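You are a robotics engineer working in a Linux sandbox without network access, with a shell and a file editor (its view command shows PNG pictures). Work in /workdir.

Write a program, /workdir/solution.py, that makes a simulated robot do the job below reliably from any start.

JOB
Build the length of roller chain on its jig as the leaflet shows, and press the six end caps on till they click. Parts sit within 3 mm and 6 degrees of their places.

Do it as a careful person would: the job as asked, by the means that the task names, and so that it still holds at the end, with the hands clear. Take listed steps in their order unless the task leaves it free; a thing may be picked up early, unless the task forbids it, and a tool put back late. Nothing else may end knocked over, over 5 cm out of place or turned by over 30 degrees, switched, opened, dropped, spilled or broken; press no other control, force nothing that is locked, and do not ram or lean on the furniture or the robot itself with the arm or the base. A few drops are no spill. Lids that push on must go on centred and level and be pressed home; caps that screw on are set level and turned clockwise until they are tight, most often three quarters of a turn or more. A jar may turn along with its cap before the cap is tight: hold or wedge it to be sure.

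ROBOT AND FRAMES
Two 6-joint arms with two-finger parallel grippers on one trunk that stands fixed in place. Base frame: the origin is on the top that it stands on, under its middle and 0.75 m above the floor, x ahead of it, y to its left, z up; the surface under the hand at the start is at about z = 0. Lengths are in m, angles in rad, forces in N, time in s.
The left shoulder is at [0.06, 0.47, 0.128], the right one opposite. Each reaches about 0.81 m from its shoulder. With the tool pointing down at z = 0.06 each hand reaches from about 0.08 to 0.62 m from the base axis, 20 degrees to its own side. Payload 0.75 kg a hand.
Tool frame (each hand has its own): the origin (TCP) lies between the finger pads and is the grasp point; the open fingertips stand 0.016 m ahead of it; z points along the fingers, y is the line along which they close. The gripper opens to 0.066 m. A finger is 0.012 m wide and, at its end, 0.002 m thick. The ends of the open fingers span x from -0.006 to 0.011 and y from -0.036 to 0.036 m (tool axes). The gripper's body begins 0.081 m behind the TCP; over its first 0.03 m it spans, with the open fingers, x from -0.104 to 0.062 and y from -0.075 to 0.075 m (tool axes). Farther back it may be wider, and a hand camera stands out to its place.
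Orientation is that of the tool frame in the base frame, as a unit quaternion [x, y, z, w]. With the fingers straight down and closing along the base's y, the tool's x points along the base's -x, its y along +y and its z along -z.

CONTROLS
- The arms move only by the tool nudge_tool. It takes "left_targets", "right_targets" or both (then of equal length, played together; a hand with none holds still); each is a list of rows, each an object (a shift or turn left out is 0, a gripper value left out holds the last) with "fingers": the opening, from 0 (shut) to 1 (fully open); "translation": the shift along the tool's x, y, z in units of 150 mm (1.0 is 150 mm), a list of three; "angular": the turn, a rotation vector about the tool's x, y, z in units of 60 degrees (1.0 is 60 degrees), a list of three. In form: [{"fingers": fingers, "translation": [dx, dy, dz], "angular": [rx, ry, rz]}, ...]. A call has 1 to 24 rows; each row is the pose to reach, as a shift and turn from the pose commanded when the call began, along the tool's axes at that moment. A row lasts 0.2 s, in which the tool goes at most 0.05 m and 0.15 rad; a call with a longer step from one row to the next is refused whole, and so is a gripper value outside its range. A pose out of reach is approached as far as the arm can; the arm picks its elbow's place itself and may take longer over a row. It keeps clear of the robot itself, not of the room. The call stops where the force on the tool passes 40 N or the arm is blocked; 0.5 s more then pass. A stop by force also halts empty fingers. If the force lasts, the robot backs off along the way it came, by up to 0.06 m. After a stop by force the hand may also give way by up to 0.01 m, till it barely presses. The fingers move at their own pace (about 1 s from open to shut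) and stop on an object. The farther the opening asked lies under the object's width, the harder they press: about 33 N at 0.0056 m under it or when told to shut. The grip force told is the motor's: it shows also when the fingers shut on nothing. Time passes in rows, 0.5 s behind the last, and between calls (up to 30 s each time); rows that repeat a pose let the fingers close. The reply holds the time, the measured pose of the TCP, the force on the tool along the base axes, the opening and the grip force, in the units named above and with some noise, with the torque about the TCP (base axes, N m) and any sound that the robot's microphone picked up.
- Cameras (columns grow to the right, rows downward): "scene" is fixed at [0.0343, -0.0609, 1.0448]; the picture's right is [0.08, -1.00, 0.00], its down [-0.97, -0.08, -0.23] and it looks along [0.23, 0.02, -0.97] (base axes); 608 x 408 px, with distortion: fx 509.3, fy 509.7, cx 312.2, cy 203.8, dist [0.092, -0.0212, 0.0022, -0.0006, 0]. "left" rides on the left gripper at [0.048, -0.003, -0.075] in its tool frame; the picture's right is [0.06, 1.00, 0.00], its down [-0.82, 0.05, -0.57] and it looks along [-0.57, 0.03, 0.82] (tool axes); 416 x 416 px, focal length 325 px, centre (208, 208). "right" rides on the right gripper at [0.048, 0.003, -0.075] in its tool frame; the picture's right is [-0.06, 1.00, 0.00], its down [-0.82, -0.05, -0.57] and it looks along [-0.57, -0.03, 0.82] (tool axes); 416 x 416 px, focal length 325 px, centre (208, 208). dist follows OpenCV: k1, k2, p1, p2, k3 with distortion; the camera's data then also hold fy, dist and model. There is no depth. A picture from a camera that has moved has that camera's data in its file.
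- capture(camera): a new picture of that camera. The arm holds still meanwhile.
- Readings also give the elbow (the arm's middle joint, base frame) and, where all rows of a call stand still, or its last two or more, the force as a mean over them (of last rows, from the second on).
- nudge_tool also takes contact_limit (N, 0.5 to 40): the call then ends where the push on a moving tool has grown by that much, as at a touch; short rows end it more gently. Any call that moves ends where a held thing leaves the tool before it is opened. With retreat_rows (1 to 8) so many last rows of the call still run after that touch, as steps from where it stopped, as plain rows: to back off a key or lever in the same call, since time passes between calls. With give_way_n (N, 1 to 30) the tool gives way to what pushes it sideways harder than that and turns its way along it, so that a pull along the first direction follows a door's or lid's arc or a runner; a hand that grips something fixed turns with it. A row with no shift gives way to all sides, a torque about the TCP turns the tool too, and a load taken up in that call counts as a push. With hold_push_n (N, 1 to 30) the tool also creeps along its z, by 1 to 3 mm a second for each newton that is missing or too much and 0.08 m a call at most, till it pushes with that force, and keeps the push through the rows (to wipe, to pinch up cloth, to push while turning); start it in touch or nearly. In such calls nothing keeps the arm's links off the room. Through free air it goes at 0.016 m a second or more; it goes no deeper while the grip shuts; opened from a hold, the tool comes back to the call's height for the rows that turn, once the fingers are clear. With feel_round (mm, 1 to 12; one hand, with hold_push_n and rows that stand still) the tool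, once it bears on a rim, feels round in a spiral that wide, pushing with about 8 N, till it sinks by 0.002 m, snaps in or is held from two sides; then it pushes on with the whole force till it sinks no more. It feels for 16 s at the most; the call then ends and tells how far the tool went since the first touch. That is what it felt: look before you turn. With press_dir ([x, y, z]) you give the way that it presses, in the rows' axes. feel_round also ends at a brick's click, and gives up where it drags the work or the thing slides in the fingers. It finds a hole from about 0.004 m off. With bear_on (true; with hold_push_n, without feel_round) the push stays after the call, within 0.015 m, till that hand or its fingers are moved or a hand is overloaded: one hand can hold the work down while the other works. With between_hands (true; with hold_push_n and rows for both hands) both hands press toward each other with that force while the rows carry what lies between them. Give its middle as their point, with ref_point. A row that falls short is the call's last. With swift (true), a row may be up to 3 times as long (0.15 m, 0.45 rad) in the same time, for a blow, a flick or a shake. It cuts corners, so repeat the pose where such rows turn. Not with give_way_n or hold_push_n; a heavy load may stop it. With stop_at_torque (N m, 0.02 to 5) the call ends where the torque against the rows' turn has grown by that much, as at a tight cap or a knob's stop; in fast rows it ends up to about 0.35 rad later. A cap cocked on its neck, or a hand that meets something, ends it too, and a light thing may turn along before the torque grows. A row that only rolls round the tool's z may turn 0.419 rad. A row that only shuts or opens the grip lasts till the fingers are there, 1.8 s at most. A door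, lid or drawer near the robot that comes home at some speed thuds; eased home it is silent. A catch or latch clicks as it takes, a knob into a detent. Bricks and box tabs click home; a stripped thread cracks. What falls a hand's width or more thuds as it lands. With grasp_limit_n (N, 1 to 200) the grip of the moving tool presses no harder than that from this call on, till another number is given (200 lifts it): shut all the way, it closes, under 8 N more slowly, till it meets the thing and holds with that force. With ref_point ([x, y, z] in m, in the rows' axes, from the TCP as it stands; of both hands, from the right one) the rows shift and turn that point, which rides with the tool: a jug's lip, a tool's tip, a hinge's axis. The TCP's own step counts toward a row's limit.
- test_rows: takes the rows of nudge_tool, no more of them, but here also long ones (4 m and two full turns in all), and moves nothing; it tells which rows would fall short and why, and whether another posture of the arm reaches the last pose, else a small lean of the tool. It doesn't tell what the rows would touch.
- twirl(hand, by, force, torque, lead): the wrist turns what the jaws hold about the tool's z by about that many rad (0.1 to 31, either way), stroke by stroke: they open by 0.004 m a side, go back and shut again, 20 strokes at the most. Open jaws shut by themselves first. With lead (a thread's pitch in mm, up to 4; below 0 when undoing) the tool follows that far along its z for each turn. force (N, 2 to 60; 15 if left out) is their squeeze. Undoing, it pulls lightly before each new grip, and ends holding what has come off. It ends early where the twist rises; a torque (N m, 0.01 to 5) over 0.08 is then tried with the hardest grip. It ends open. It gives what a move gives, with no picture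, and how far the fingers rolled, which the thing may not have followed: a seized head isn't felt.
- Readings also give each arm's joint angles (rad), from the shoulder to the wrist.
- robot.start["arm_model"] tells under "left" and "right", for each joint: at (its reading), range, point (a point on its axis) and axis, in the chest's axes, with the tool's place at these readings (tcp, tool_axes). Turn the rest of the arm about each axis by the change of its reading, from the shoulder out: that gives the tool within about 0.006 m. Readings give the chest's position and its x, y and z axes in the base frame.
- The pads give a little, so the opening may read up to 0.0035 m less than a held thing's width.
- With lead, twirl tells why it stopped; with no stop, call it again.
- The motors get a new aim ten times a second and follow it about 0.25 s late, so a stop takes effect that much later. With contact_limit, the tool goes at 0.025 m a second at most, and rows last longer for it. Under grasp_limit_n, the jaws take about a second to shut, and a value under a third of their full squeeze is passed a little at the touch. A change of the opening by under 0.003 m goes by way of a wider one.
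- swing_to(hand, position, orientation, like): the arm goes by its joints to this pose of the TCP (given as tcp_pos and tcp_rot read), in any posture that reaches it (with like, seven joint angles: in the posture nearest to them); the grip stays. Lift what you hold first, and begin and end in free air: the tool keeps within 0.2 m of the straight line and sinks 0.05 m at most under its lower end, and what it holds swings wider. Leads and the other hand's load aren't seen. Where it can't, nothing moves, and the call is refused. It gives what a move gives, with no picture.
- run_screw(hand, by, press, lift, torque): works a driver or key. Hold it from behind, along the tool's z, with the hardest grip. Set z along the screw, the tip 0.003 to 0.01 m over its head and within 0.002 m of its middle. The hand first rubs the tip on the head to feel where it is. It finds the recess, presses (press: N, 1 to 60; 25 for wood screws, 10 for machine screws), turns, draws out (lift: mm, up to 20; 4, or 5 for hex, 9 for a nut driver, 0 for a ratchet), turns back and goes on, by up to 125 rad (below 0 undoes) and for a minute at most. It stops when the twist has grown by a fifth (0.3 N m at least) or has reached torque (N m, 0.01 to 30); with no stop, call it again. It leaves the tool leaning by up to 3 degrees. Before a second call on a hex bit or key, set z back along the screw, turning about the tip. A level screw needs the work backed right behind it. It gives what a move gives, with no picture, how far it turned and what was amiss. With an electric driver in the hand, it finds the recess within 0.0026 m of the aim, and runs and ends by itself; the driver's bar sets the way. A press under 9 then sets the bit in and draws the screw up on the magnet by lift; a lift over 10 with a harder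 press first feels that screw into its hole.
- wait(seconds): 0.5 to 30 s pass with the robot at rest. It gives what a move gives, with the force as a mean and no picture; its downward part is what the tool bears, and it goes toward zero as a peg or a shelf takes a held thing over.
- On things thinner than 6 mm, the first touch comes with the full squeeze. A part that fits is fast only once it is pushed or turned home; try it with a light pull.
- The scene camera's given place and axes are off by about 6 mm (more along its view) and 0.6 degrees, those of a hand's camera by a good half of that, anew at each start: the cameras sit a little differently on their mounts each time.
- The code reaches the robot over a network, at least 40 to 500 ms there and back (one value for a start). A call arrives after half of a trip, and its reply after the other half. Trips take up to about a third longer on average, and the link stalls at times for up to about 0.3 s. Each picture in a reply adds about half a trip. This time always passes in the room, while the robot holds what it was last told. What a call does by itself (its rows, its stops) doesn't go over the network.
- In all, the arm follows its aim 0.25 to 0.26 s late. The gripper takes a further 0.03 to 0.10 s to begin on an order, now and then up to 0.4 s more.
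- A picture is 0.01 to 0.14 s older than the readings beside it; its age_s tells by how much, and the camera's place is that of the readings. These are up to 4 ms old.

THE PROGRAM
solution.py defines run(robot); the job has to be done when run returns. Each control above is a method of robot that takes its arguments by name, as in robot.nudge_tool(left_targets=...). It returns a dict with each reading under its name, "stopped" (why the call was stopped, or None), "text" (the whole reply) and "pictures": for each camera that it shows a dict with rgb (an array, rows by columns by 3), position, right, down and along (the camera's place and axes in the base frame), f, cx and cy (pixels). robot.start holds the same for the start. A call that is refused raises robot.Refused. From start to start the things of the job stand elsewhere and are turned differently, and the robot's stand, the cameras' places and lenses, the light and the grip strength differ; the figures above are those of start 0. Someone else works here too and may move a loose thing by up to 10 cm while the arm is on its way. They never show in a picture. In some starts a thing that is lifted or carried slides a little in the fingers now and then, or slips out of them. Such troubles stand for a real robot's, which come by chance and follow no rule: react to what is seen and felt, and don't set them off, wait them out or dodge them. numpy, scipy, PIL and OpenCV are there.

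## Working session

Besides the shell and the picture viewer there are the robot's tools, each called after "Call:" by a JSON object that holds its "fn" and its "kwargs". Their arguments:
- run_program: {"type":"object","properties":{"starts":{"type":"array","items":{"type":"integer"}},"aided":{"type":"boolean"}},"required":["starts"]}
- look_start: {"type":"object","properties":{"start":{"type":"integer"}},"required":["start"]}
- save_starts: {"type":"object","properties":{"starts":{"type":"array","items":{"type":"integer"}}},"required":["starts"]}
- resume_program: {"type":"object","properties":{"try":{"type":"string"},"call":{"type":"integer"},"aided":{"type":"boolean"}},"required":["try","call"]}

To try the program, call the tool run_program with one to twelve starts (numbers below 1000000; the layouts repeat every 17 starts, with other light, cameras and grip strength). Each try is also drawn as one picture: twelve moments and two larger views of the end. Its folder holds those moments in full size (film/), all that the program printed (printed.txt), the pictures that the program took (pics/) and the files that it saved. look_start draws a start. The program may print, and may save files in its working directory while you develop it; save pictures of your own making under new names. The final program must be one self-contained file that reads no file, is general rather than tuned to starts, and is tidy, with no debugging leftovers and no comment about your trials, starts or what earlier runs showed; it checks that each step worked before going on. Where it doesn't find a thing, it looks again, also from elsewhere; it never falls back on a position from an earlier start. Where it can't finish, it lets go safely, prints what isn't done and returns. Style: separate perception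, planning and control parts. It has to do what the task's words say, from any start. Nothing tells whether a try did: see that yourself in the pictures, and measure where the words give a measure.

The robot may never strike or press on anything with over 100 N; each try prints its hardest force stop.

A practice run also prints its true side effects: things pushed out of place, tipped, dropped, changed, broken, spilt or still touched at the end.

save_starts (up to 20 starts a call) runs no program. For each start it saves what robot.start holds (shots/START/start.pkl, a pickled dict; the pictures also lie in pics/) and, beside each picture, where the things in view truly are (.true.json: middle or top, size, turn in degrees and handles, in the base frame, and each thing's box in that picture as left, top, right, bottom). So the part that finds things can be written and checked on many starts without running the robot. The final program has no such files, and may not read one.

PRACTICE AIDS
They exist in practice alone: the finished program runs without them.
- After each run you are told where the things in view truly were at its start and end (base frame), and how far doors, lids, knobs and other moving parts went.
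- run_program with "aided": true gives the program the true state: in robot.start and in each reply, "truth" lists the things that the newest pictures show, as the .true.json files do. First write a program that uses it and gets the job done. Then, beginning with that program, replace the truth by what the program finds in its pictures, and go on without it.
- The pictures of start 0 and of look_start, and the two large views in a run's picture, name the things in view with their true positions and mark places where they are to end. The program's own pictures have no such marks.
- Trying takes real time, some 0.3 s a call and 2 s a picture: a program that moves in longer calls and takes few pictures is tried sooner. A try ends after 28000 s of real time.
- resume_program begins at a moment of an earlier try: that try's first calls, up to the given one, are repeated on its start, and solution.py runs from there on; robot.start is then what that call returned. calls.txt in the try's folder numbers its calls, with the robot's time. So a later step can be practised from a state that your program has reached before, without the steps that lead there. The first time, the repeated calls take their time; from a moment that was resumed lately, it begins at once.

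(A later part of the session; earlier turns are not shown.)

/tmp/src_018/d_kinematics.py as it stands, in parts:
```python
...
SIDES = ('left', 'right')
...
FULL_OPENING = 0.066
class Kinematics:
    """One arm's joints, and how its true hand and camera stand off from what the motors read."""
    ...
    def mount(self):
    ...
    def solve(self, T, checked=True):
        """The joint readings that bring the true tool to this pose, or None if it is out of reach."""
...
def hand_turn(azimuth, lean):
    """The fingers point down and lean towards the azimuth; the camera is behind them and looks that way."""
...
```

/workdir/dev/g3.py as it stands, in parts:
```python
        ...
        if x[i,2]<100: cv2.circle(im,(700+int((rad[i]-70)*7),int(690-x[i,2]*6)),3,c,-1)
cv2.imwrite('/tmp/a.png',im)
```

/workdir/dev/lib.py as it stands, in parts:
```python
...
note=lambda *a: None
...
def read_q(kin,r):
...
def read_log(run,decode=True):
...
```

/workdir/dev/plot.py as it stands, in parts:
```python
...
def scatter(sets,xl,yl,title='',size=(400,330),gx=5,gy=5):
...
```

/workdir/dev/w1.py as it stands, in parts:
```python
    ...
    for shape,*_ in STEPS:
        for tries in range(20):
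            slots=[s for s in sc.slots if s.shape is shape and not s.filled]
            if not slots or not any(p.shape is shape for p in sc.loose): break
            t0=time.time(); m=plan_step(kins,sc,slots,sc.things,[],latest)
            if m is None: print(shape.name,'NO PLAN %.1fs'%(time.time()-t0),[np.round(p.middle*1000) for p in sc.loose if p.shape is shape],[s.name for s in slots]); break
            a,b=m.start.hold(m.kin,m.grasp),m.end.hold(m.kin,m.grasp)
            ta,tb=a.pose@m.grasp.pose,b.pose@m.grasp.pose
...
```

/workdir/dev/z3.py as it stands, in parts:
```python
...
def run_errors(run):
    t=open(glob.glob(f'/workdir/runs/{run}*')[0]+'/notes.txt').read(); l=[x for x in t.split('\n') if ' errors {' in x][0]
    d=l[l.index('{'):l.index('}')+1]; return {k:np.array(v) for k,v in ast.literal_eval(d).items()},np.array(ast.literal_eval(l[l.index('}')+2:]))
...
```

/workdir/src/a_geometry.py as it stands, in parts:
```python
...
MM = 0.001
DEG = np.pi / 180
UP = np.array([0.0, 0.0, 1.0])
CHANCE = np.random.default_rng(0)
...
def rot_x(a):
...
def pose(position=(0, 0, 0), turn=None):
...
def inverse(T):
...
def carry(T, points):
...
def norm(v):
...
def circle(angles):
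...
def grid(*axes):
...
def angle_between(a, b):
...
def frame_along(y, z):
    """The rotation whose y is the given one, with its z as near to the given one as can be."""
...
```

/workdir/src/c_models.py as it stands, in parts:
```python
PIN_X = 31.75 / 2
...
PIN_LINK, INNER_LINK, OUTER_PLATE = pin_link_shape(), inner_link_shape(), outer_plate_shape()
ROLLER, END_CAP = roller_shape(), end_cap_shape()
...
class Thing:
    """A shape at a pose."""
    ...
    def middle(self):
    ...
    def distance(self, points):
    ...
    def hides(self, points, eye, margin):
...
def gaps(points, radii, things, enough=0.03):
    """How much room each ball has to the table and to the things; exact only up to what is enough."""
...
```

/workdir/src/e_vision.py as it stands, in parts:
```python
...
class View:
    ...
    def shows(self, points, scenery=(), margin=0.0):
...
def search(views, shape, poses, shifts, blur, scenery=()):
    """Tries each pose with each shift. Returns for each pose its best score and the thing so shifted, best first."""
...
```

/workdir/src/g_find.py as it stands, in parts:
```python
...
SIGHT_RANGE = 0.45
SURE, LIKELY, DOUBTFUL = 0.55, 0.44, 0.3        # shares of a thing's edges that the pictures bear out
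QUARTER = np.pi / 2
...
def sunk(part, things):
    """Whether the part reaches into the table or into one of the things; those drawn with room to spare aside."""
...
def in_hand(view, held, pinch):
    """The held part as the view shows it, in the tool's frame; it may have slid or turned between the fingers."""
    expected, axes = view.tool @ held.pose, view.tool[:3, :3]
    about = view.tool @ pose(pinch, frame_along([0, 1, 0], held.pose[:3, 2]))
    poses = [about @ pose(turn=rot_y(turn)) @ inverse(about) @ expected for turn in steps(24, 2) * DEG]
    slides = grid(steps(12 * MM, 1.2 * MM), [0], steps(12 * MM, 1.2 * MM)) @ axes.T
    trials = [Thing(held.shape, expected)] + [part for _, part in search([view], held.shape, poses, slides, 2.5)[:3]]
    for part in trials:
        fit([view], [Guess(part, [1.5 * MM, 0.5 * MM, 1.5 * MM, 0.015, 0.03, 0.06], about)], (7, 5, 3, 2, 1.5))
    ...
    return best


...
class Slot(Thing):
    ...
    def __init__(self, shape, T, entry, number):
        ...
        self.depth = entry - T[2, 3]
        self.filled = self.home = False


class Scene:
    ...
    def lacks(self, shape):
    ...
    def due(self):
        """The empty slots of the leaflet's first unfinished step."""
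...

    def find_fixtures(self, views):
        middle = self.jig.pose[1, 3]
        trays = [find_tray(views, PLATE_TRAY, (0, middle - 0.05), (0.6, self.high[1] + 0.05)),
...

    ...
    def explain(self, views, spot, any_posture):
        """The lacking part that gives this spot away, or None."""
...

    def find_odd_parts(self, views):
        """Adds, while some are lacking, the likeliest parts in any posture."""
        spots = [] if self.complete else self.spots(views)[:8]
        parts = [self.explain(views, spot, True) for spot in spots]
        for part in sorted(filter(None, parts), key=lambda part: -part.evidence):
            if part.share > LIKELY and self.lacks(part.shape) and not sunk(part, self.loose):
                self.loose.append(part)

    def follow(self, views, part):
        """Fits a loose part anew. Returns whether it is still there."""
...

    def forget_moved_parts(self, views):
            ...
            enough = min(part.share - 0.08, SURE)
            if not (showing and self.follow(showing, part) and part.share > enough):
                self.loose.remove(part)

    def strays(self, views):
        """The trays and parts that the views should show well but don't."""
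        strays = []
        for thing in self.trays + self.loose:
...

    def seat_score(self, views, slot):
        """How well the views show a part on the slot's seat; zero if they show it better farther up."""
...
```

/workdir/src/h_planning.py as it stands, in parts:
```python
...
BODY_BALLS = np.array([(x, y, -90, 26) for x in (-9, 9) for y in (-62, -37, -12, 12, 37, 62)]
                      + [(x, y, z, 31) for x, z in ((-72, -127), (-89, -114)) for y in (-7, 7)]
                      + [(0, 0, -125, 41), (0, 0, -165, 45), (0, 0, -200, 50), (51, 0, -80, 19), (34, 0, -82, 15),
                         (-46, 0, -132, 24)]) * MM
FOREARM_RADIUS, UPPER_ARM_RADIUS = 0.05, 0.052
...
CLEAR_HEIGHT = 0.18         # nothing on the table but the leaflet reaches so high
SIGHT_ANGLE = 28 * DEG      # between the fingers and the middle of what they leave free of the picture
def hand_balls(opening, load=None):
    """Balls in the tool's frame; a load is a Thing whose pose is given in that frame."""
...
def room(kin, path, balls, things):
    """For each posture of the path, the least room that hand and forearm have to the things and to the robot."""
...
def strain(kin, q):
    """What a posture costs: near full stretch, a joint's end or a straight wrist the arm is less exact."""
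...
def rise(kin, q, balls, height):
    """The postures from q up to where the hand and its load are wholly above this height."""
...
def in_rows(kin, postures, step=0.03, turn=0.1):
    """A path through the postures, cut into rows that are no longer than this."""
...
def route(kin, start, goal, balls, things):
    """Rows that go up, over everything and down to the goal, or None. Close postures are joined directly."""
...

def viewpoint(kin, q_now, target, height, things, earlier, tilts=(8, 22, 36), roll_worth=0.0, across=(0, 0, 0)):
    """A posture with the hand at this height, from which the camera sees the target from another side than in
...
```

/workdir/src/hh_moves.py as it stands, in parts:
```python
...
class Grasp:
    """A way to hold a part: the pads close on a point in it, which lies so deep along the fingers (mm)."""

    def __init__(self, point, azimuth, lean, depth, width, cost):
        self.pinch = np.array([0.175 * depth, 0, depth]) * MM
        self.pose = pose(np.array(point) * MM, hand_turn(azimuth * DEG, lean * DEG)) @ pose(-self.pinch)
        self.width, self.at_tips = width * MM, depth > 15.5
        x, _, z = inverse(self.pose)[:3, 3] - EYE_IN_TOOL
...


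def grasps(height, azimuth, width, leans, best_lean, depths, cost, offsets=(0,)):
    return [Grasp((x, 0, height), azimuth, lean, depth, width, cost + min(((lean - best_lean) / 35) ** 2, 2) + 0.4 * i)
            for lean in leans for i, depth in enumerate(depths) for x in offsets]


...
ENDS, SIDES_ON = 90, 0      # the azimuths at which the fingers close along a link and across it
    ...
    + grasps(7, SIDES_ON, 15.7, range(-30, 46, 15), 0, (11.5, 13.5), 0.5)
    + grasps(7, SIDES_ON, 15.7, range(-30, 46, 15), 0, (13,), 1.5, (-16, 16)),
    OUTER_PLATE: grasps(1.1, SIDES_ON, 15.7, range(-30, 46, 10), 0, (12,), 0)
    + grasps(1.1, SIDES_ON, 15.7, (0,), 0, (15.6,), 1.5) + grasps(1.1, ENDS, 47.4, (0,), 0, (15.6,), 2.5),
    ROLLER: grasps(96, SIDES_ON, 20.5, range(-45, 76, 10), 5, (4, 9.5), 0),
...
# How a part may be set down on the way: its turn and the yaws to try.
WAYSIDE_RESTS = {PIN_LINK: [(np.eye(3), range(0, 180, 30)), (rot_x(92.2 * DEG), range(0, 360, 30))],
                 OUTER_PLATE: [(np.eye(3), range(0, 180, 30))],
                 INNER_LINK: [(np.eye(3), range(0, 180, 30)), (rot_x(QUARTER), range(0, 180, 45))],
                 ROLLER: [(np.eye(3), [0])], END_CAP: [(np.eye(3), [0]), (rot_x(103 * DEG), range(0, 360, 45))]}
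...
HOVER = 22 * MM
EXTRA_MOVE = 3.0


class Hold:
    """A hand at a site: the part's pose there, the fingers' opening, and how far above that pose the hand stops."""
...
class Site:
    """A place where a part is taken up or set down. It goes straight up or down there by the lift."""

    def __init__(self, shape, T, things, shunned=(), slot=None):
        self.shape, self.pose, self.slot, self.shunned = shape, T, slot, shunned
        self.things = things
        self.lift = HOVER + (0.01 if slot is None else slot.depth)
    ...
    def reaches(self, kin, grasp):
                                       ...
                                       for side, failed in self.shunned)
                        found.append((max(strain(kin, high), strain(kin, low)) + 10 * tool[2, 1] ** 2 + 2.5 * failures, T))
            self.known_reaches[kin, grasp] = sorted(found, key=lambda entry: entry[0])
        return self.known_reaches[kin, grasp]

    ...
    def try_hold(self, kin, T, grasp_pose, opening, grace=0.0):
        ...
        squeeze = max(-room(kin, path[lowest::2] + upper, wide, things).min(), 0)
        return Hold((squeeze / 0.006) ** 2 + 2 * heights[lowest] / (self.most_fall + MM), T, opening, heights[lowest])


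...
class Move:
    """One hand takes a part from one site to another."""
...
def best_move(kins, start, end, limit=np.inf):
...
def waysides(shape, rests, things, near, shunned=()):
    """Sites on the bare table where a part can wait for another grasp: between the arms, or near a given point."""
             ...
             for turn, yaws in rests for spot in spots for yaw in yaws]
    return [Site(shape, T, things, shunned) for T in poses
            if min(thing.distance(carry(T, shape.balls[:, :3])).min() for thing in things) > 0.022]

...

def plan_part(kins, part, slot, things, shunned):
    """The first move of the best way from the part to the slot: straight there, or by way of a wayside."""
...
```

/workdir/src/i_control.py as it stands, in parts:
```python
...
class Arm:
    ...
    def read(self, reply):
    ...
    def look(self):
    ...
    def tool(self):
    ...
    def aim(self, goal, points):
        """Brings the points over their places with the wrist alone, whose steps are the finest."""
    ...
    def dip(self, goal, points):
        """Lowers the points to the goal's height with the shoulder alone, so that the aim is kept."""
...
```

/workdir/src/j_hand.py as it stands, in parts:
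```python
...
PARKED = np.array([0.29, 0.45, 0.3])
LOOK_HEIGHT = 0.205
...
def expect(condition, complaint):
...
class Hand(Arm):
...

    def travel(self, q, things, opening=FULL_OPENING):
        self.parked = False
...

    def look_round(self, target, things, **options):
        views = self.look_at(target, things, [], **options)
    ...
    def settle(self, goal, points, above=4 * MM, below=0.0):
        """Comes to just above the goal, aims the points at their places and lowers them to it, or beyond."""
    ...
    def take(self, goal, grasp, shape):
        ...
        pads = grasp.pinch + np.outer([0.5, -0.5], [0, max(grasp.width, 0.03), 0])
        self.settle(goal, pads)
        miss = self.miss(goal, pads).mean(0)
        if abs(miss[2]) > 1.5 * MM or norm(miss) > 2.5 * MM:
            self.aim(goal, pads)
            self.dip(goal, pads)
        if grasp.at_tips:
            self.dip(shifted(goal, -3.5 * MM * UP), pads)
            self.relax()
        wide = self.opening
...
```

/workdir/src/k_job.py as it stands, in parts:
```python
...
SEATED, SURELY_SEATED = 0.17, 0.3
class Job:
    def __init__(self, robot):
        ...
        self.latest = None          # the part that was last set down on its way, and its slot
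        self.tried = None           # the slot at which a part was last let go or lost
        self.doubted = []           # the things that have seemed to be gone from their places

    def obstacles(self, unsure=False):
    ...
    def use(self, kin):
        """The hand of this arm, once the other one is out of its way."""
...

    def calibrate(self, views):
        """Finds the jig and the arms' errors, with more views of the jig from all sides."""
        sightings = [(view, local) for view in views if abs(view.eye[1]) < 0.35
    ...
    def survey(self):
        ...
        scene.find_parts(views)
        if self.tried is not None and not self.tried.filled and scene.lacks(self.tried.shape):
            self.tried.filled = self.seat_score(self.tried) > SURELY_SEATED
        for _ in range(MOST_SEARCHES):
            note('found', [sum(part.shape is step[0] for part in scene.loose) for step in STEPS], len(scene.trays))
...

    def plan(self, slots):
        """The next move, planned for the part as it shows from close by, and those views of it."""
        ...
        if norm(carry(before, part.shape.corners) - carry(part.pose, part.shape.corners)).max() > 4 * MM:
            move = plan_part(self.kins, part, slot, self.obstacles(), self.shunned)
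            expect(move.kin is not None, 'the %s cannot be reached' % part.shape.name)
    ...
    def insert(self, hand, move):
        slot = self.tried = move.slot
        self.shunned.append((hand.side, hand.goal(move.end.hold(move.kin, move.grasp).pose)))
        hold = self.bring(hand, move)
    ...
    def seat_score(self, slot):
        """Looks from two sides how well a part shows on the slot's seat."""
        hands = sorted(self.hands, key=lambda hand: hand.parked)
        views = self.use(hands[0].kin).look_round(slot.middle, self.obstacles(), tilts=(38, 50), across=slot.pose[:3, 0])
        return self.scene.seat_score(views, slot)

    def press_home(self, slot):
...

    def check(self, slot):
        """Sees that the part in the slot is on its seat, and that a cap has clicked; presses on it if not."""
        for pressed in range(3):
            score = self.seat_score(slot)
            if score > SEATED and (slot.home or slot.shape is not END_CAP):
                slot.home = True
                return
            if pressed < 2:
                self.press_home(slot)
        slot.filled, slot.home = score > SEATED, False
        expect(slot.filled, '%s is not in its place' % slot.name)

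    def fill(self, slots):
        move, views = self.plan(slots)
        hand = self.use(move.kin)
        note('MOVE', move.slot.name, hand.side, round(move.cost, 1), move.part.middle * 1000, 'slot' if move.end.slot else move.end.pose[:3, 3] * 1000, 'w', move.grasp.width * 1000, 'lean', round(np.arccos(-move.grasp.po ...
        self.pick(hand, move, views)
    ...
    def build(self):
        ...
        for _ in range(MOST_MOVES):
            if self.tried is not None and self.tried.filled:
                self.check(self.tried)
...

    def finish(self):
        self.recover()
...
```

```bash
cd /workdir; python - <<'E'
p='src/g_find.py'; s=open(p).read()
old=s[s.index("    def find_odd_parts"):s.index("    def follow(")]
new='''    def find_odd_parts(self, views):
        """Adds, of each kind that is lacking, the likeliest part in any posture."""
        spots, added = [] if self.complete else self.spots(views)[:8], set()
        for part in sorted(filter(None, (self.explain(views, spot, True) for spot in spots)), key=lambda part: -part.evidence):
            if part.share > LIKELY and part.shape not in added and not sunk(part, self.loose):
                self.loose.append(part)
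                added.add(part.shape)

'''
s=s.replace(old,new)
s=s.replace("frame_along([0, 1, 0], held.pose[:3, 2]))","frame_along([0, 1, 0], held.pose[:3, 2] + 0.01 * UP))")
open(p,'w').write(s)

p='src/hh_moves.py'; s=open(p).read()
s=s.replace('''    """A way to hold a part: the pads close on a point in it, which lies so deep along the fingers (mm)."""

    def __init__(self, point, azimuth, lean, depth, width, cost):
        self.pinch = np.array([0.175 * depth, 0, depth]) * MM
        self.pose = pose(np.array(point) * MM, hand_turn(azimuth * DEG, lean * DEG)) @ pose(-self.pinch)
''','''    """A way to hold a part: the pads close on a point in it, which lies so deep along the fingers (mm). With a roll,
    the hand comes from the part's side."""

    def __init__(self, point, azimuth, lean, depth, width, cost, roll=0.0):
        self.pinch = np.array([0.175 * depth, 0, depth]) * MM
        self.pose = pose(np.array(point) * MM, rot_x(roll) @ hand_turn(azimuth * DEG, lean * DEG)) @ pose(-self.pinch)
''')
s=s.replace('''def grasps(height, azimuth, width, leans, best_lean, depths, cost, offsets=(0,)):
    return [Grasp((x, 0, height), azimuth, lean, depth, width, cost + min(((lean - best_lean) / 35) ** 2, 2) + 0.4 * i)
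''','''def grasps(height, azimuth, width, leans, best_lean, depths, cost, offsets=(0,), roll=0.0):
    return [Grasp((x, 0, height), azimuth, lean, depth, width, cost + min(((lean - best_lean) / 35) ** 2, 2) + 0.4 * i, roll)
''')
s=s.replace('''    + grasps(7, SIDES_ON, 15.7, range(-30, 46, 15), 0, (13,), 1.5, (-16, 16)),
''','''    + grasps(7, SIDES_ON, 15.7, range(-30, 46, 15), 0, (13,), 1.5, (-16, 16))
    + grasps(7, SIDES_ON, 14, (-20, 0, 20, 40), 0, (13,), 0, (0, -12, 12), QUARTER),
''')
s=s.replace('''grasps(1.1, ENDS, 47.4, (0,), 0, (15.6,), 2.5),''','''grasps(1.1, ENDS, 47.4, range(-30, 31, 15), 0, (15.6,), 2.5),''')
s=s.replace('''WAYSIDE_RESTS = {PIN_LINK: [(np.eye(3), range(0, 180, 30)), (rot_x(92.2 * DEG), range(0, 360, 30))],''','''WAYSIDE_RESTS = {PIN_LINK: [(rot_x(92.2 * DEG), range(0, 360, 30)), (np.eye(3), range(0, 180, 30))],''')
s=s.replace('''EXTRA_MOVE = 3.0
''','''EXTRA_MOVE = 3.0
STRAYING = 3 * MM * circle(np.arange(8) * np.pi / 4)        # how far beside its goal a hand may come down
''')
s=s.replace('''    def __init__(self, shape, T, things, shunned=(), slot=None):
        self.shape, self.pose, self.slot, self.shunned = shape, T, slot, shunned
''','''    def __init__(self, shape, T, things, shunned=(), slot=None, risk=0.0):
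        self.shape, self.pose, self.slot, self.shunned, self.risk = shape, T, slot, shunned, risk
''')
s=s.replace('''                        found.append((max(strain(kin, high), strain(kin, low)) + 10 * tool[2, 1] ** 2 + 2.5 * failures, T))
''','''                        found.append((max(strain(kin, high), strain(kin, low)) + 10 * tool[2, 1] ** 2 + 2.5 * failures
                                      + self.risk, T))
''')
s=s.replace('''        return Hold((squeeze / 0.006) ** 2 + 2 * heights[lowest] / (self.most_fall + MM), T, opening, heights[lowest])
''','''        tips = bare[bare[:, 2] > 0]
        graze = gaps(carry(kin.tool(path[lowest]), tips[:, :3]) + STRAYING[:, None], tips[:, 3], things[:-1]).min()
        return Hold((squeeze / 0.006) ** 2 + (min(graze + 0.5 * MM, 0) / MM) ** 2
                    + 2 * heights[lowest] / (self.most_fall + MM), T, opening, heights[lowest])
''')
s=s.replace('''    return [Site(shape, T, things, shunned) for T in poses
''','''    return [Site(shape, T, things, shunned, risk=2.0 * (shape is PIN_LINK and T[2, 2] > 0.5)) for T in poses
''')
old=s[s.index("def plan_part("):]
new='''def plan_part(kins, part, slot, slots, things, shunned):
    """The first move of the best way to fill the slot with the part: straight there, or by way of a wayside. A pin
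    link can also go by way of another of the slots: into an empty one, or after the link in a filled one has moved on."""
    things = [thing for thing in things if thing is not part]
    start, end = Site(part.shape, part.pose, things, shunned), Site(part.shape, slot.pose, things, shunned, slot)
    best = best_move(kins, start, end)
    for other in slots:
        if other.shape is part.shape is PIN_LINK and other is not slot and best.cost > EXTRA_MOVE:
            rest = [thing for thing in things if thing is not other]
            move = best_move(kins, start, Site(part.shape, other.pose, rest, shunned, other))
            if other.filled:
                onward = best_move(kins, Site(part.shape, other.pose, rest + [part], shunned),
                                   Site(part.shape, slot.pose, rest + [part], shunned, slot))
                move, onward.cost, onward.part = onward, move.cost + onward.cost + EXTRA_MOVE, other
            best = min(best, move, key=lambda option: option.cost)
    stops = waysides(part.shape, WAYSIDE_RESTS[part.shape], things, part.middle, shunned) if best.cost > EXTRA_MOVE else ()
    for count, wayside in enumerate(stops):
        if best.cost < EXTRA_MOVE + 1 + 0.25 * count:
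            break
        second = best_move(kins, wayside, end, best.cost - EXTRA_MOVE)
        first = best_move(kins, start, wayside, best.cost - EXTRA_MOVE - second.cost) if second.kin else second
        if first.cost + second.cost + EXTRA_MOVE < best.cost:
            best = Move(first.cost + second.cost + EXTRA_MOVE, first.kin, first.grasp, start, wayside)
    if best.kin is not None:
        best.part, best.slot = best.part or part, best.end.slot or slot
    return best


def plan_step(kins, scene, things, shunned, latest):
    """The next move towards filling one of the slots that are due, or None. Parts and slots are paired across the
    table; the part that was last set down goes first."""
    slots = sorted(scene.due, key=lambda slot: slot.middle[1])
    parts = sorted((part for part in scene.loose if part.shape is slots[0].shape), key=lambda part: part.middle[1])
    pairs = list(zip(parts, slots))[::-1]
    pairs = [pair for pair in [latest] if pair and pair[0] in parts and pair[1] in slots] + pairs
    best = Move(np.inf)
    for part, slot in pairs:
        best = min(best, plan_part(kins, part, slot, scene.slots, things, shunned), key=lambda move: move.cost)
        if best.cost < 3 * EXTRA_MOVE:
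            break
    return best if best.kin else None
'''
s=s.replace(old,new)
open(p,'w').write(s)

p='src/h_planning.py'; s=open(p).read()
old=s[s.index("def viewpoint("):]
new='''def viewpoints(kin, q_now, target, height, things, earlier, tilts=(8, 22, 36), roll_worth=0.0, across=(0, 0, 0)):
    """Postures with the hand at this height from which the camera sees the target, best first: from another side
    than in the earlier views, as much across the given direction as it can, and with one of the tilts if it can."""
    options = []
    for azimuth, tilt in grid(np.arange(-180, 180, 22.5), [*tilts, max(tilts) + 12]) * DEG:
        turn = hand_turn(azimuth, tilt - SIGHT_ANGLE)
        sight = turn @ [-np.sin(SIGHT_ANGLE), 0, np.cos(SIGHT_ANGLE)]
        to_eye = turn @ kin.mount()[:3, 3]
        eye = target + sight * (height + to_eye[2] - target[2]) / sight[2]
        q = kin.solve(pose(eye - to_eye, turn))
        if q is not None:
            news = min([angle_between(sight, target - view.eye) + roll_worth * angle_between(turn[:, 1], view.tool[:3, 1])
                        for view in earlier] + [0.7 + roll_worth])
            hidden = any(thing.hides(target[None], eye, 0.004)[0] for thing in things
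                         if thing.distance(target[None])[0] > 0.012)
            options.append((0.05 * np.abs(q - q_now).max() + 0.1 * strain(kin, q) + 2 * (sight @ across) ** 2 + hidden - news
                            + 0.6 * (tilt > (max(tilts) + 1) * DEG) + 0.04 * CHANCE.random(), tuple(q)))
    balls = hand_balls(FULL_OPENING)
    return (np.array(q) for _, q in sorted(options) if room(kin, [np.array(q)], balls, things)[0] > 0.012)
'''
s=s.replace(old,new)
open(p,'w').write(s)
E
cd dev; ./nt.sh 019_start130 | head -3 | cut -c1-200; python z3.py 019_start130 left 1 4;  P='outer plate' python z3.py 019_start122 right 862 884; ./nt.sh 019_start122 | sed -n '/#845 MOVE/,/#891/p'
```

```text
#3 SETBACK no free way
#120 calibrated 18 [(0.87), (0.88)] [260.5 1.7 0.] -90.32
#120 errors {'left': [-0.00, 0.00, -0.00, -0.00, 0.00, 0.00, 0.02, -0.00, -0.00, -0.07, -0.02, 0.00, -0.00, -0.00, -0.00, 0.00, 0.00, -0.00], 'right': [0.00, 0.00, -0.00, 0.00, -0.00, -0.00, -0.01, 0.
1 2 [288.6  -5.2 214. ] [0. 0. 0.] open 65.9 [-6.4, 12.4, -7.6]  
4 2 [288.8  -5.1 211.4] [ 0.3  0.2 -0. ] open 65.9 [7.4, -12.1, 6.6]  
#845 MOVE outer plate 3 right 2.4 [223.2 133.6 24.7] slot w 15.7 lean 30 at [0. 0. 1.1] deep 12.0
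#848 close 0.73 0.66 64 [0. 0.1 0.4 0.1 -0. -0.1]
#857 take miss [1.3 -0.2 -1.2] open 14.8
#862 in hand 0.76 [0. -0.2 -0.7 0. -0.6 -0.2]
#870 dip [[1.6 0.4 -6.9] [1.1 0.4 -6.5]]
#871 in hand 0.5 [0.1 -0.2 -1. 0. -0.4 -0.1]
#871 enter [0. 0.] [[1.1 0.2 -6.3] [0.6 0.2 -5.9]]
#879 !! stopped in row 6 (right hand): the force on the tool passed its limit at 48 N (the readings are from after the stop); the commanded pose is now the measured one []
#879 slid 115.88 [0.8 0.2 17.]
#887 seat outer plate 3 0.53 0.53 0.5
#891 side 0.87 [0.2 -0.4 -0. 0. 0. -0.3]Traceback (most recent call last):
  File "/workdir/dev/z3.py", line 15, in <module>
    if __name__=='__main__': trace(sys.argv[1],sys.argv[2],int(sys.argv[3]),int(sys.argv[4]))
                             ~~~~~^^^^^^^^^^^^^^^^^^^^^^^^^^^^^^^^^^^^^^^^^^^^^^^^^^^^^^^^^^^
  File "/workdir/dev/z3.py", line 11, in trace
    if n=='capture': print(i,'capture',[(t['centre'],t['yaw'],t['tilt']) for t in r.get('truth') or [] if t['name']==os.environ.get('P','pin link') and norm(np.array(t['centre'])[:2]-T[:2,3])<0.1]); continue
                                                                                                                                                                                       ^
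UnboundLocalError: cannot access local variable 'T' where it is not associated with a value
```

```bash
cd /workdir/dev; P='outer plate' python z3.py 019_start122 right 863 884; python - <<'E'
from lib import *
L=read_log('019_start130',False)
for i in range(6): print(i,L[i][0],list(L[i][1]),L[i][2].get('left_tcp_pos'),L[i][2].get('right_tcp_pos'),L[i][2].get('right_tcp_rot'),L[i][2].get('right_joint angles'))
L=read_log('019_start122',False); print(L[879][2]['text'][:900])
E
```

```text
863 4 [ 254.5 -168.1  179.4] [0. 0. 0.] open 14.8 [-0.3, 0.0, 2.9]  
864 6 [ 254.6 -169.7  171.5] [-0.4  0.2 -0.4] open 14.8 [0.5, -0.9, 3.9]  
865 2 [ 255.5 -169.3  171.7] [-0.2  0.  -0.7] open 14.8 [0.8, 0.0, -0.3]  
866 2 [ 255.1 -167.9  172.6] [ 0.3  0.5 -1. ] open 14.8 [1.8, 1.9, 0.4]  
867 2 [ 255.6 -168.4  172.5] [ 0.2  0.3 -1. ] open 14.8 [1.1, 1.9, 0.5]  
868 2 [ 255.6 -168.4  172.5] [ 0.2  0.3 -1. ] open 14.8 [2.4, 2.2, -1.5]  
869 2 [ 255.5 -168.5  172.5] [ 0.2  0.3 -1. ] open 14.8 [0.8, 2.7, -0.4]  
870 10 [ 257.1 -168.   161.8] [-1.2  1.3 -1.2] open 14.8 [-2.3, -3.5, -0.3]  
871 capture [([0.26, -0.1, 0.037], 90.0, 0), ([0.261, -0.163, 0.151], -91.0, 2)]
872 5 [ 255.3 -168.   147.6] [-0.   0.1 -0.1] open 14.8 [0.4, 0.3, 4.7]  
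873 5 [ 255.7 -168.   133.8] [ 0.1  0.1 -0.1] open 14.8 [0.3, 0.3, 3.8]  
874 5 [ 255.4 -167.8  119.5] [-0.4 -0.1 -0.3] open 14.8 [1.6, 0.3, 3.9]  
875 5 [ 256.  -168.4  104.8] [-0.3 -0.2 -0.4] open 14.8 [0.5, 0.6, 5.2]  
876 5 [ 255.5 -168.1   91.3] [-0.1 -0.1 -0.3] open 14.8 [1.1, 0.2, 4.9]  
877 5 [ 255.9 -168.2   76.8] [-0.  -0.1 -0.2] open 14.8 [2.3, -0.1, 4.6]  
878 5 [ 256.  -168.1   64.4] [ 0.1 -0.1 -0.2] open 14.8 [-1.7, -4.8, 10.5]  
879 6 [ 256.4 -168.2   63.4] [ 1.3 -0.3 -0. ] open 14.8 [-1.0, -1.8, 4.2]  stopped in row 6 (right hand):
880 2 [ 256.4 -168.2   63.5] [ 1.3 -0.3 -0. ] open 14.8 [-2.1, -1.8, 2.6]  
881 2 [ 256.5 -167.8   64. ] [ 1.3 -0.2 -0.1] open 22.8 [1.2, 1.2, 0.6]  
882 14 [ 256.  -169.1  204.1] [ 0.7 -0.1 -0.4] open 22.8 [1.7, 1.3, -6.6]  
883 19 [ 379.2 -161.4  204.3] [-15.6 -15.4  88.6] open 65.5 [-10.1, -9.2, -5.6]  
884 capture []
0 start [] [0.2882, 0.0008, 0.2121] [0.3426, -0.3939, 0.2785] [0.0, 1.0, -0.003, -0.006] [0.265, -0.201, 0.0, 1.623, -0.002, 1.733, 0.264]
1 nudge_tool ['left_targets'] [0.2877, 0.0006, 0.2124] [0.3426, -0.3939, 0.2785] [0.0, 1.0, -0.003, -0.006] [0.265, -0.201, 0.0, 1.623, -0.002, 1.733, 0.264]
2 nudge_tool ['right_targets'] [0.2877, 0.0006, 0.2125] [0.3426, -0.3939, 0.2785] [0.0, 1.0, -0.003, -0.007] [0.265, -0.201, 0.0, 1.623, -0.002, 1.733, 0.264]
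3 nudge_tool ['right_targets'] [0.2877, 0.0006, 0.2119] [0.2899, -0.4492, 0.3016] [0.002, 1.0, 0.0, 0.002] [0.091, -0.394, 0.0, 1.719, 0.0, 1.817, 0.093]
4 nudge_tool ['left_targets'] [0.2879, 0.0008, 0.2098] [0.2893, -0.4497, 0.301] [0.002, 1.0, 0.0, 0.0] [0.087, -0.396, 0.0, 1.721, 0.0, 1.817, 0.091]
5 nudge_tool ['right_targets'] [0.2879, 0.0008, 0.2098] [0.2892, -0.4497, 0.301] [0.002, 1.0, 0.0, 0.0] [0.087, -0.396, 0.0, 1.721, 0.0, 1.817, 0.089]
time: 1975.3
left_tcp_pos: [0.2891, 0.4563, 0.2983]
left_tcp_rot: [-0.014, 1.0, -0.008, 0.01]
left_ft_force: [0.8, -0.2, -0.8]
left_wrist_torque: [0.0, -0.05, -0.01]
left_opening: 0.0654
left_gripper_force: 0.0
left_joint angles: [0.047, -0.414, 0.0, 1.744, 0.016, 1.792, 0.077]
left_elbow: [-0.006, 0.4729, 0.4271]
right_tcp_pos: [0.2632, -0.168, 0.0668]
right_tcp_rot: [0.68, -0.676, -0.187, -0.211]
right_ft_force: [-1.0, -1.8, 4.2]
right_wrist_torque: [-0.16, -0.16, -0.07]
right_opening: 0.0148
right_gripper_force: 33.8
right_joint angles: [0.778, -0.037, 0.0, 2.314, 0.763, 0.552, -1.398]
right_elbow: [0.0951, -0.436, 0.4301]
right joints allow a turn about the tool's z of: [4.363, -1.571]
chest position: [0.0001, 0.0003, 0.1281]
chest axes: [[1.0, 0.0, 0.0001], [0.0, 1.0, 0.0], [-0.0001, 0.0, 1.0]]
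stops so far: 1, the hardest at 48 N
stopped in row 6 (right hand): the force on the tool
```

```bash
cd /workdir/dev; cat > x4.py <<'E'
from z3 import *
import matplotlib; matplotlib.use('Agg'); import matplotlib.pyplot as plt
P=[]; S=[]
for d in sorted(glob.glob('/workdir/runs/01[89]_start*')+glob.glob('/workdir/runs/02[2-9]_start*')):
    run=os.path.basename(d); t=open(d+'/notes.txt').read()
    m=re.search(r'#(\d+) MOVE inner',t)
    if not m or ' errors {' not in t: continue
    err,J=run_errors(run); L=read_log(run,False); tips=carry(J,np.array([[i*PIN_X*MM,0,0.1565] for i in (-5,-3,-1,1,3,5)]))
    K={s:Kinematics(s) for s in SIDES}
    for s in K: K[s].errors=err[s]
    for i,(n,kw,r) in enumerate(L):
        for s in SIDES:
            if i>int(m.group(1)) and s+'_targets' in kw:
                p=carry(inverse(K[s].tool(read_q(K[s],r))),tips)*1000
                for q in p:
                    if q[2]<-55 and abs(q[0])<130 and abs(q[1])<90:
                        (S if r['stopped'] else P).append(q)
                        if q[2]<-79 and abs(q[0])<62 and abs(q[1])<60: print(run,i,s,q,r[s+'_ft_force'])
P=np.array(P); S=np.array(S); fig,ax=plt.subplots(1,2,figsize=(16,8))
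b=BODY_BALLS*1000
for a,i in zip(ax,(0,1)):
    a.scatter(P[:,i],P[:,2],s=6,c=P[:,1-i],cmap='jet'); a.scatter(S[:,i],S[:,2],c='k',marker='x',s=80); a.set_aspect('equal'); a.grid()
    for x in b: a.add_patch(plt.Circle((x[i],x[2]),x[3],fill=False,lw=0.5))
    a.set_xlim(-130,100); a.set_ylim(-170,-40)
plt.savefig('/tmp/a.png',dpi=80)
E
python x4.py | head -40
```

```text
Traceback (most recent call last):
  File "/workdir/dev/x4.py", line 2, in <module>
    import matplotlib; matplotlib.use('Agg'); import matplotlib.pyplot as plt
    ^^^^^^^^^^^^^^^^^
ModuleNotFoundError: No module named 'matplotlib'
```

View /tmp/a.png

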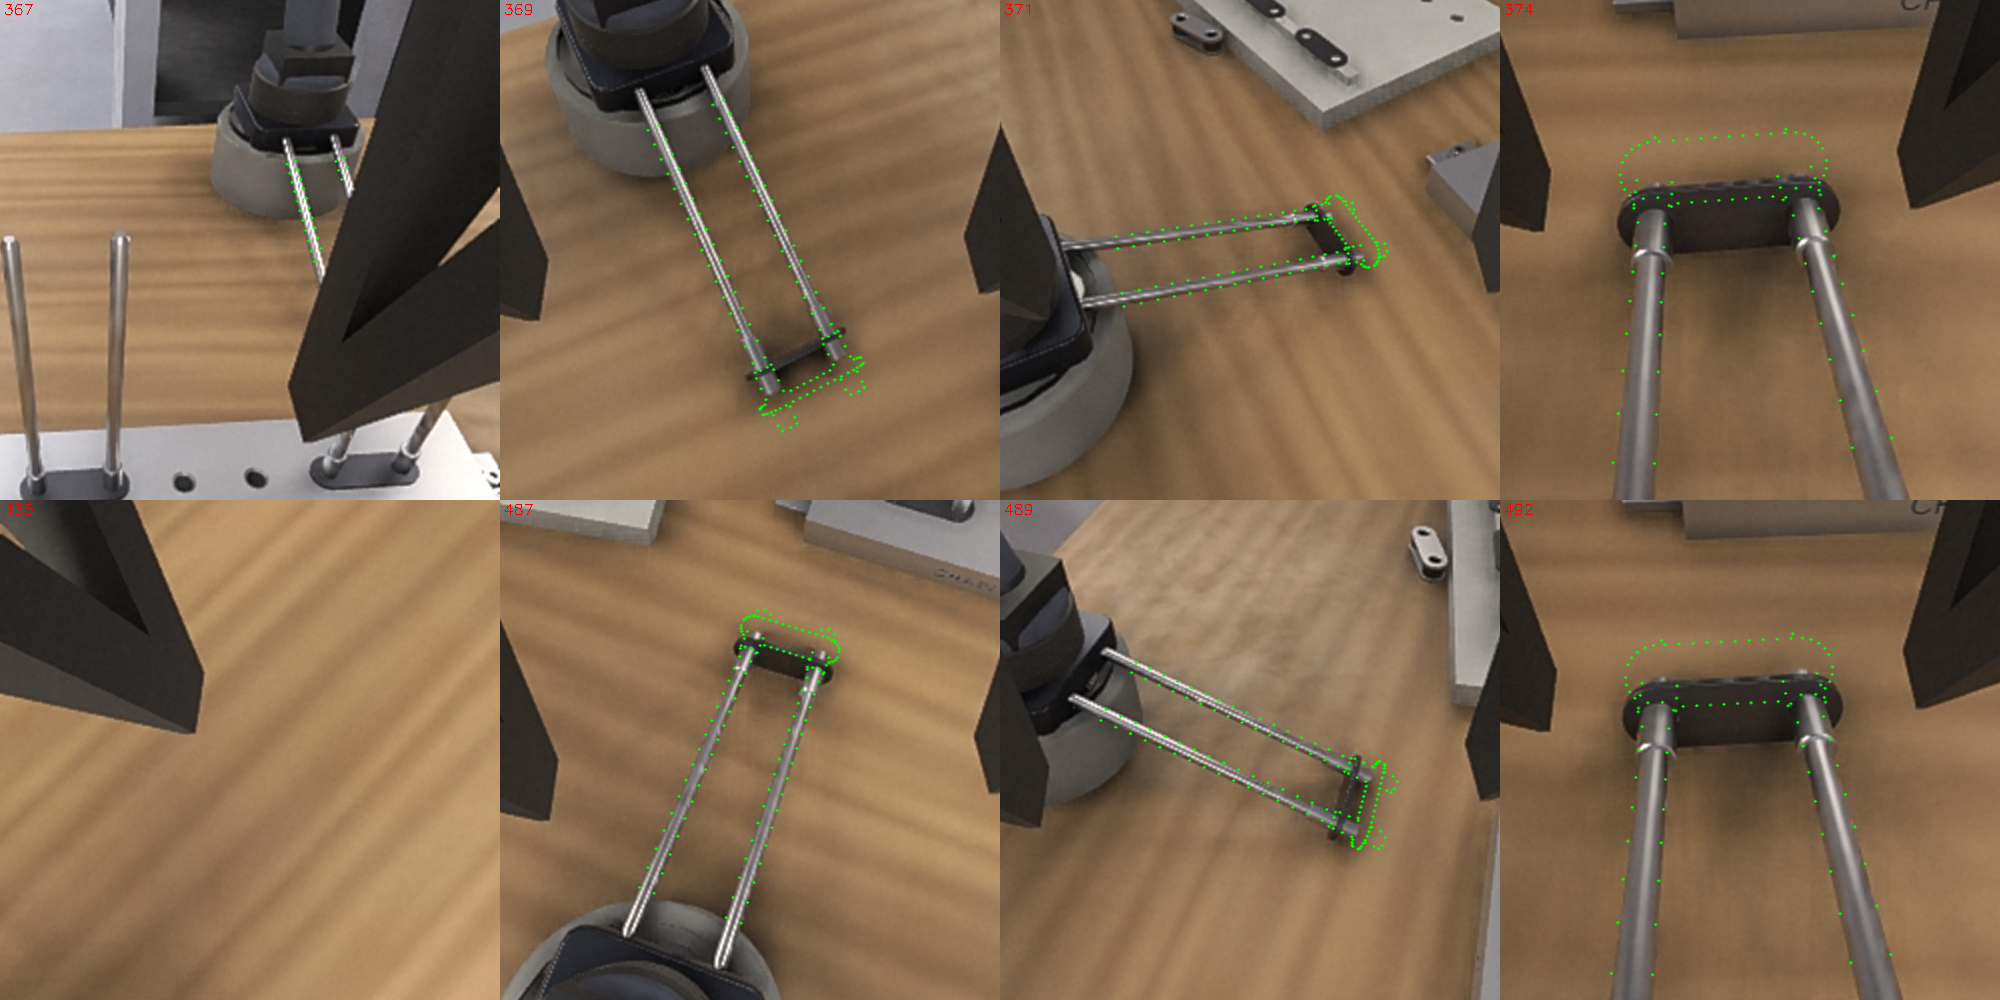

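```bash
cd /workdir/dev; sed -i '/matplotlib/d; /^P=np.array(P)/,$d' x4.py; sed -i 's/q\[2\]<-79 and abs(q\[0\])<62 and abs(q\[1\])<60/q[2]<-76 and -105<q[0]<62 and abs(q[1])<60/' x4.py; python x4.py | awk '{k=$1" "int($2/12); if(k!=p) print; else last=$0; p=k}' | head -60; echo; python x4.py | sort -t' ' -k1,1 -k2,2n | grep -E '122 87[89]|122 880'
```

```text
019_start119 590 right [ -39.2   49.9 -136. ] [0.5, 0.8, 3.8]
019_start119 600 right [ -33.2   50.6 -159.9] [0.3, 0.4, 0.0]
019_start121 434 left [ -97.8   16.7 -183. ] [-0.3, -1.1, 3.8]
019_start121 457 left [-36.8  -0.3 -77.4] [0.7, -2.0, 4.1]
019_start121 775 right [-68.1 -52.5 -95.2] [1.5, 0.7, 5.2]
019_start121 780 right [ -72.6  -52.4 -117.8] [2.3, 2.8, 0.3]
019_start122 878 right [-35.2   0.2 -86. ] [-1.7, -4.8, 10.5]
019_start124 336 right [  33.   -58.1 -158.2] [0.7, 1.5, 4.1]
019_start124 361 right [-64.2 -46.4 -78.4] [1.9, 1.6, 2.7]
019_start124 736 right [  52.7   56.  -104.3] [1.4, 1.0, 4.4]
019_start124 744 right [  51.7   53.3 -108.3] [-0.4, 0.3, -6.8]
019_start124 772 right [-83.4 -55.6 -89.9] [0.0, 0.9, 3.7]
019_start124 780 right [ -83.4  -56.8 -115.5] [-1.4, -0.9, -1.7]
019_start126 323 left [-80.9  51.2 -77. ] [-0.3, -0.7, 4.1]
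019_start126 324 left [-80.9  51.2 -77. ] [-0.3, 6.3, -0.2]
019_start126 506 right [-104.   -51.4 -123.1] [0.5, -0.1, 2.0]
019_start128 273 left [-64.8  47.7 -81. ] [-0.1, -0.9, 4.1]
019_start128 276 left [-66.   47.7 -80. ] [-0.5, 3.3, 0.2]
019_start129 374 left [-63.6  48.5 -82.3] [1.4, -1.7, 4.4]
019_start129 418 right [-62.6  48.5 -80.3] [-3.0, -3.7, 10.9]
019_start129 420 right [-62.2  48.6 -79.7] [1.6, 12.1, -2.7]
019_start129 467 left [-52.4   1.1 -80.4] [2.5, -2.1, 4.3]
019_start129 468 left [-60.6   1.1 -90.7] [1.3, -1.1, 3.3]
019_start130 296 left [-60.6  48.4 -79.9] [0.1, -2.6, 4.4]

019_start122 878 right [-35.2   0.2 -86. ] [-1.7, -4.8, 10.5]
019_start122 879 right [-37.5   0.4 -86.1] [-1.0, -1.8, 4.2]
019_start122 880 right [-37.6   0.4 -86. ] [-2.1, -1.8, 2.6]
```

```bash
cd /workdir; python - <<'E'
p='src/h_planning.py'; s=open(p).read()
s=s.replace("                         (-46, 0, -132, 24)]) * MM","                         (-46, 0, -132, 24), (-36, 0, -101, 21)]) * MM")
open(p,'w').write(s)

p='src/j_hand.py'; s=open(p).read()
old=s[s.index("    def travel("):s.index("    def look_round(")]
new='''    def travel(self, goals, things, opening=FULL_OPENING):
        """Goes to the first of these postures to which there is a free way. Returns whether there was one."""
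        self.rise()
        for q in goals:
            path = route(self.kin, self.q, q, hand_balls(self.opening if self.held else opening, self.held), things)
            if path is not None:
                self.parked = False
                expect(self.follow(path, None if self.held else opening), 'stopped on the way')
                return True
        return False

    def come_down(self, T, things, opening):
        """Travels to above this pose and goes straight down to it."""
        q = self.kin.solve(T)
        expect(q is not None, 'out of reach')
        postures = rise(self.kin, q, hand_balls(opening, self.held), CLEAR_HEIGHT + 0.01)[::-1]
        expect(self.travel(postures[:1], things, opening), 'no free way')
        expect(self.follow(in_rows(self.kin, postures, 0.015)), 'stopped on the way down')

    def park(self, things):
        q = self.kin.solve(pose(PARKED * [1, -self.kin.sign, 1], hand_turn(0, 0)))
        expect(self.parked or self.travel([q], things), 'no free way')
        self.parked = True

    def look_at(self, target, things, earlier, height=LOOK_HEIGHT, **options):
        """A list with a view of the target from a new side; empty if there is no place to look from."""
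        earlier = [view for view in earlier if norm(view.eye - target) < SIGHT_RANGE and view.shows(target[None])[0]]
        places = itertools.islice(viewpoints(self.kin, self.q, target, height, things, earlier, **options), 3)
        return [self.look()] if self.travel(places, things) else []

'''
s=s.replace(old,new)
old=s[s.index("        self.settle(goal, pads)\n"):s.index("        if grasp.at_tips:")]
new='''        self.settle(goal, pads)
        for _ in range(2):
            miss = self.miss(goal, pads).mean(0)
            if 1.5 * MM < abs(miss[2]) < 6 * MM or norm(miss[:2]) > 2.2 * MM:
                self.aim(goal, pads)
                self.dip(goal, pads)
        expect(norm(self.miss(goal, pads).mean(0)) < 3.5 * MM, 'the fingers do not get down to the %s' % shape.name)
'''
s=s.replace(old,new)
open(p,'w').write(s)

p='src/k_job.py'; s=open(p).read()
s=s.replace('''    def calibrate(self, views):
''','''    def look_round(self, kin, target, **options):
        """Views of the target from two sides, by this arm's camera or, if that cannot get there, by the other's."""
        views = []
        for kin in sorted(self.kins, key=lambda other: other is not kin):
            views = views or self.use(kin).look_round(target, self.obstacles(), **options)
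        return views

    def calibrate(self, views):
''')
s=s.replace('''        if self.tried is not None and not self.tried.filled and scene.lacks(self.tried.shape):
            self.tried.filled = self.seat_score(self.tried) > SURELY_SEATED
''','''        for slot in scene.due:
            if slot.tried and scene.lacks(slot.shape):
                slot.filled = self.seat_score(slot) > SURELY_SEATED
''')
s=s.replace('''        self.tried = None           # the slot at which a part was last let go or lost
''','')
old=s[s.index("    def plan(self"):s.index("        strays = [")]
new='''    def plan(self):
        """The next move, planned for the part as it shows from close by, and those views of it."""
        move = plan_step(self.kins, self.scene, self.obstacles(), self.shunned, self.latest)
        expect(move is not None, 'no %s is found within reach' % self.scene.due[0].shape.name)
        if move.part in self.scene.slots:
            move.part = self.scene.vacate(move.part)
        part, slot, before = move.part, move.slot, move.part.pose
        views = self.look_round(move.kin, part.middle, tilts=(14, 26, 38))
'''
s=s.replace(old,new)
s=s.replace("move = plan_part(self.kins, part, slot, self.obstacles(), self.shunned)","move = plan_part(self.kins, part, slot, [], self.obstacles(), self.shunned)")
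s=s.replace('''        slot = self.tried = move.slot
''','''        slot = move.slot
        slot.tried, slot.checked = True, False
''')
s=s.replace('''        hands = sorted(self.hands, key=lambda hand: hand.parked)
        views = self.use(hands[0].kin).look_round(slot.middle, self.obstacles(), tilts=(38, 50), across=slot.pose[:3, 0])
        return self.scene.seat_score(views, slot)
''','''        kin = min(self.hands, key=lambda hand: hand.parked).kin
        return self.scene.seat_score(self.look_round(kin, slot.middle, tilts=(38, 50), across=slot.pose[:3, 0]), slot)
''')
old=s[s.index("    def check(self"):s.index("        hand = self.use(move.kin)\n        note('MOVE'")]
new='''    def check(self, slot):
        """Sees that the part in the slot is on its seat, and that a cap has clicked; presses on it if not."""
        for pressed in range(3):
            seated = self.seat_score(slot) > SEATED
            slot.home = seated and (slot.home or slot.shape is not END_CAP)
            if slot.home or pressed == 2:
                break
            self.press_home(slot)
        slot.filled, slot.checked = seated, True
        expect(slot.filled, '%s is not in its place' % slot.name)

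    def move_part(self):
        move, views = self.plan()
'''
s=s.replace(old,new)
old=s[s.index("            if self.tried is not None and self.tried.filled:"):s.index("    def finish(")]
new='''            for slot in self.scene.slots:
                if slot.filled and not slot.checked:
                    self.check(slot)
            if not self.scene.due:
                break
            self.move_part()

'''
s=s.replace(old,new)
open(p,'w').write(s)

p='src/g_find.py'; s=open(p).read()
s=s.replace('''        self.filled = self.home = False
''','''        self.tried = self.filled = self.checked = self.home = False
''')
s=s.replace('''    def find_fixtures(self, views):
''','''    def vacate(self, slot):
        """Counts the part in this slot as a loose one, and returns it."""
        slot.filled = slot.checked = slot.home = False
        self.loose.append(Thing(slot.shape, slot.pose))
        return self.loose[-1]

    def find_fixtures(self, views):
''')
s=s.replace('''            if not (showing and self.follow(showing, part) and part.share > enough):
''','''            if sunk(part, self.slots) or not (showing and self.follow(showing, part) and part.share > enough):
''')
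open(p,'w').write(s)
E
grep -n "self.tried\|self.fill" src/*.py; cd dev; sed -i 's/plan_step(kins,sc,slots,sc.things,\[\],latest)/plan_step(kins,sc,sc.things,[],latest)/; s/            a,b=m.start.hold/            if m.part in sc.slots: print("SHIFT",m.part.name); m.part=sc.vacate(m.part)\n            a,b=m.start.hold/; s/        for tries in range(20):/        for s in sc.slots: s.filled|=[x[0] for x in STEPS].index(s.shape)<[x[0] for x in STEPS].index(shape)\n        for tries in range(20):/' w1.py; (C=3 python w1.py 102 103 104 105 106 107 108 109 > /tmp/o1 & C=3 python w1.py 110 111 112 113 114 115 116 117 118 > /tmp/o2; wait); cat /tmp/o1 /tmp/o2
```

```text
src/g_find.py:183:        self.tried = self.filled = self.checked = self.home = False
== 102 0 [ 0.26 -0.1 ]
SHIFT pin link 1
pin link 2    right cost 3.7 (g0.1 a0.0 b0.0) from [263. -37.  84.] to slot lean 35/35 w 37 d 4 short 0  0.9s
10s
== 103 1 [ 0.27 -0.1 ]
6s
== 104 2 [ 0.26 -0.1 ]
pin link 2    left  cost 5.1 (g1.0 a0.1 b0.0) from [504. 122.   4.] to [104. 123.   8.] lean 12/13 w 37 d 13 short 0  3.0s
12s
== 105 3 [ 0.26 -0.1 ]
SHIFT pin link 1
pin link 2    right cost 3.2 (g0.1 a0.0 b0.0) from [257. -38.  84.] to slot lean 35/35 w 37 d 4 short 0  2.9s
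12s
== 106 4 [0.26 0.1 ]
11s
== 107 5 [ 0.25 -0.1 ]
inner link 2  left  cost 4.4 (g2.2 a0.1 b2.0) from [280. 312.   6.] to slot lean 29/30 w 16 d 13 short 78  2.4s
end cap 1     right cost 5.6 (g0.4 a4.8 b0.3) from [ 195. -228.    9.] to slot lean 0/0 w 16 d 14 short 0  8.5s
16s
== 108 6 [ 0.26 -0.05]
inner link 2  right cost 3.6 (g2.2 a0.0 b1.4) from [227.  85.   8.] to slot lean 30/30 w 16 d 13 short 63  1.9s
9s
== 109 7 [0.26 0.  ]
9s
== 110 8 [0.26 0.1 ]
outer plate 1 left  cost 4.9 (g3.2 a0.7 b1.0) from [215. 493.  24.] to slot lean 14/30 w 47 d 16 short 32  1.4s
11s
== 111 9 [0.26 0.  ]
inner link 2  left  cost 3.8 (g2.2 a0.0 b1.6) from [132. 370.   7.] to slot lean 30/30 w 16 d 13 short 78  0.9s
10s
== 112 10 [0.26 0.05]
pin link 3    left  cost 3.6 (g2.5 a0.4 b0.7) from [354.   8.  73.] to slot lean 15/15 w 37 d 15 short 0  6.5s
roller 1      left  cost 3.2 (g2.0 a1.2 b0.0) from [ 316. -168.   71.] to slot lean 45/45 w 20 d 4 short 0  0.7s
16s
== 113 11 [0.26 0.  ]
9s
== 114 12 [ 0.26 -0.1 ]
pin link 3    right cost 0.6 (g0.5 a0.1 b0.0) from [359.  11.  74.] to slot lean 25/25 w 37 d 12 short 0  3.3s
inner link 1  left  cost 3.3 (g1.6 a0.1 b1.6) from [110. 246.   7.] to slot lean 30/30 w 16 d 14 short 70  1.1s
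inner link 2  left  cost 5.3 (g2.2 a0.8 b2.3) from [304.  83.   7.] to slot lean 30/30 w 16 d 13 short 78  7.0s
18s
== 115 13 [ 0.26 -0.1 ]
10s
== 116 14 [0.26 0.1 ]
inner link 2  left  cost 3.8 (g0.9 a1.7 b1.2) from [218. 527.   6.] to slot lean 0/0 w 16 d 14 short 63  1.7s
roller 1      left  cost 3.8 (g2.0 a1.8 b0.0) from [ 370. -145.   71.] to slot lean 45/45 w 20 d 4 short 0  0.4s
11s
== 117 15 [0.26 0.  ]
inner link 2  right cost 6.2 (g2.4 a1.4 b2.4) from [308. -12.   8.] to slot lean 25/25 w 47 d 14 short 86  12.9s
20s
== 118 16 [ 0.26 -0.1 ]
inner link 1  left  cost 4.6 (g2.2 a0.8 b1.6) from [191. 348.   7.] to slot lean 30/30 w 16 d 13 short 78  3.1s
10s
```

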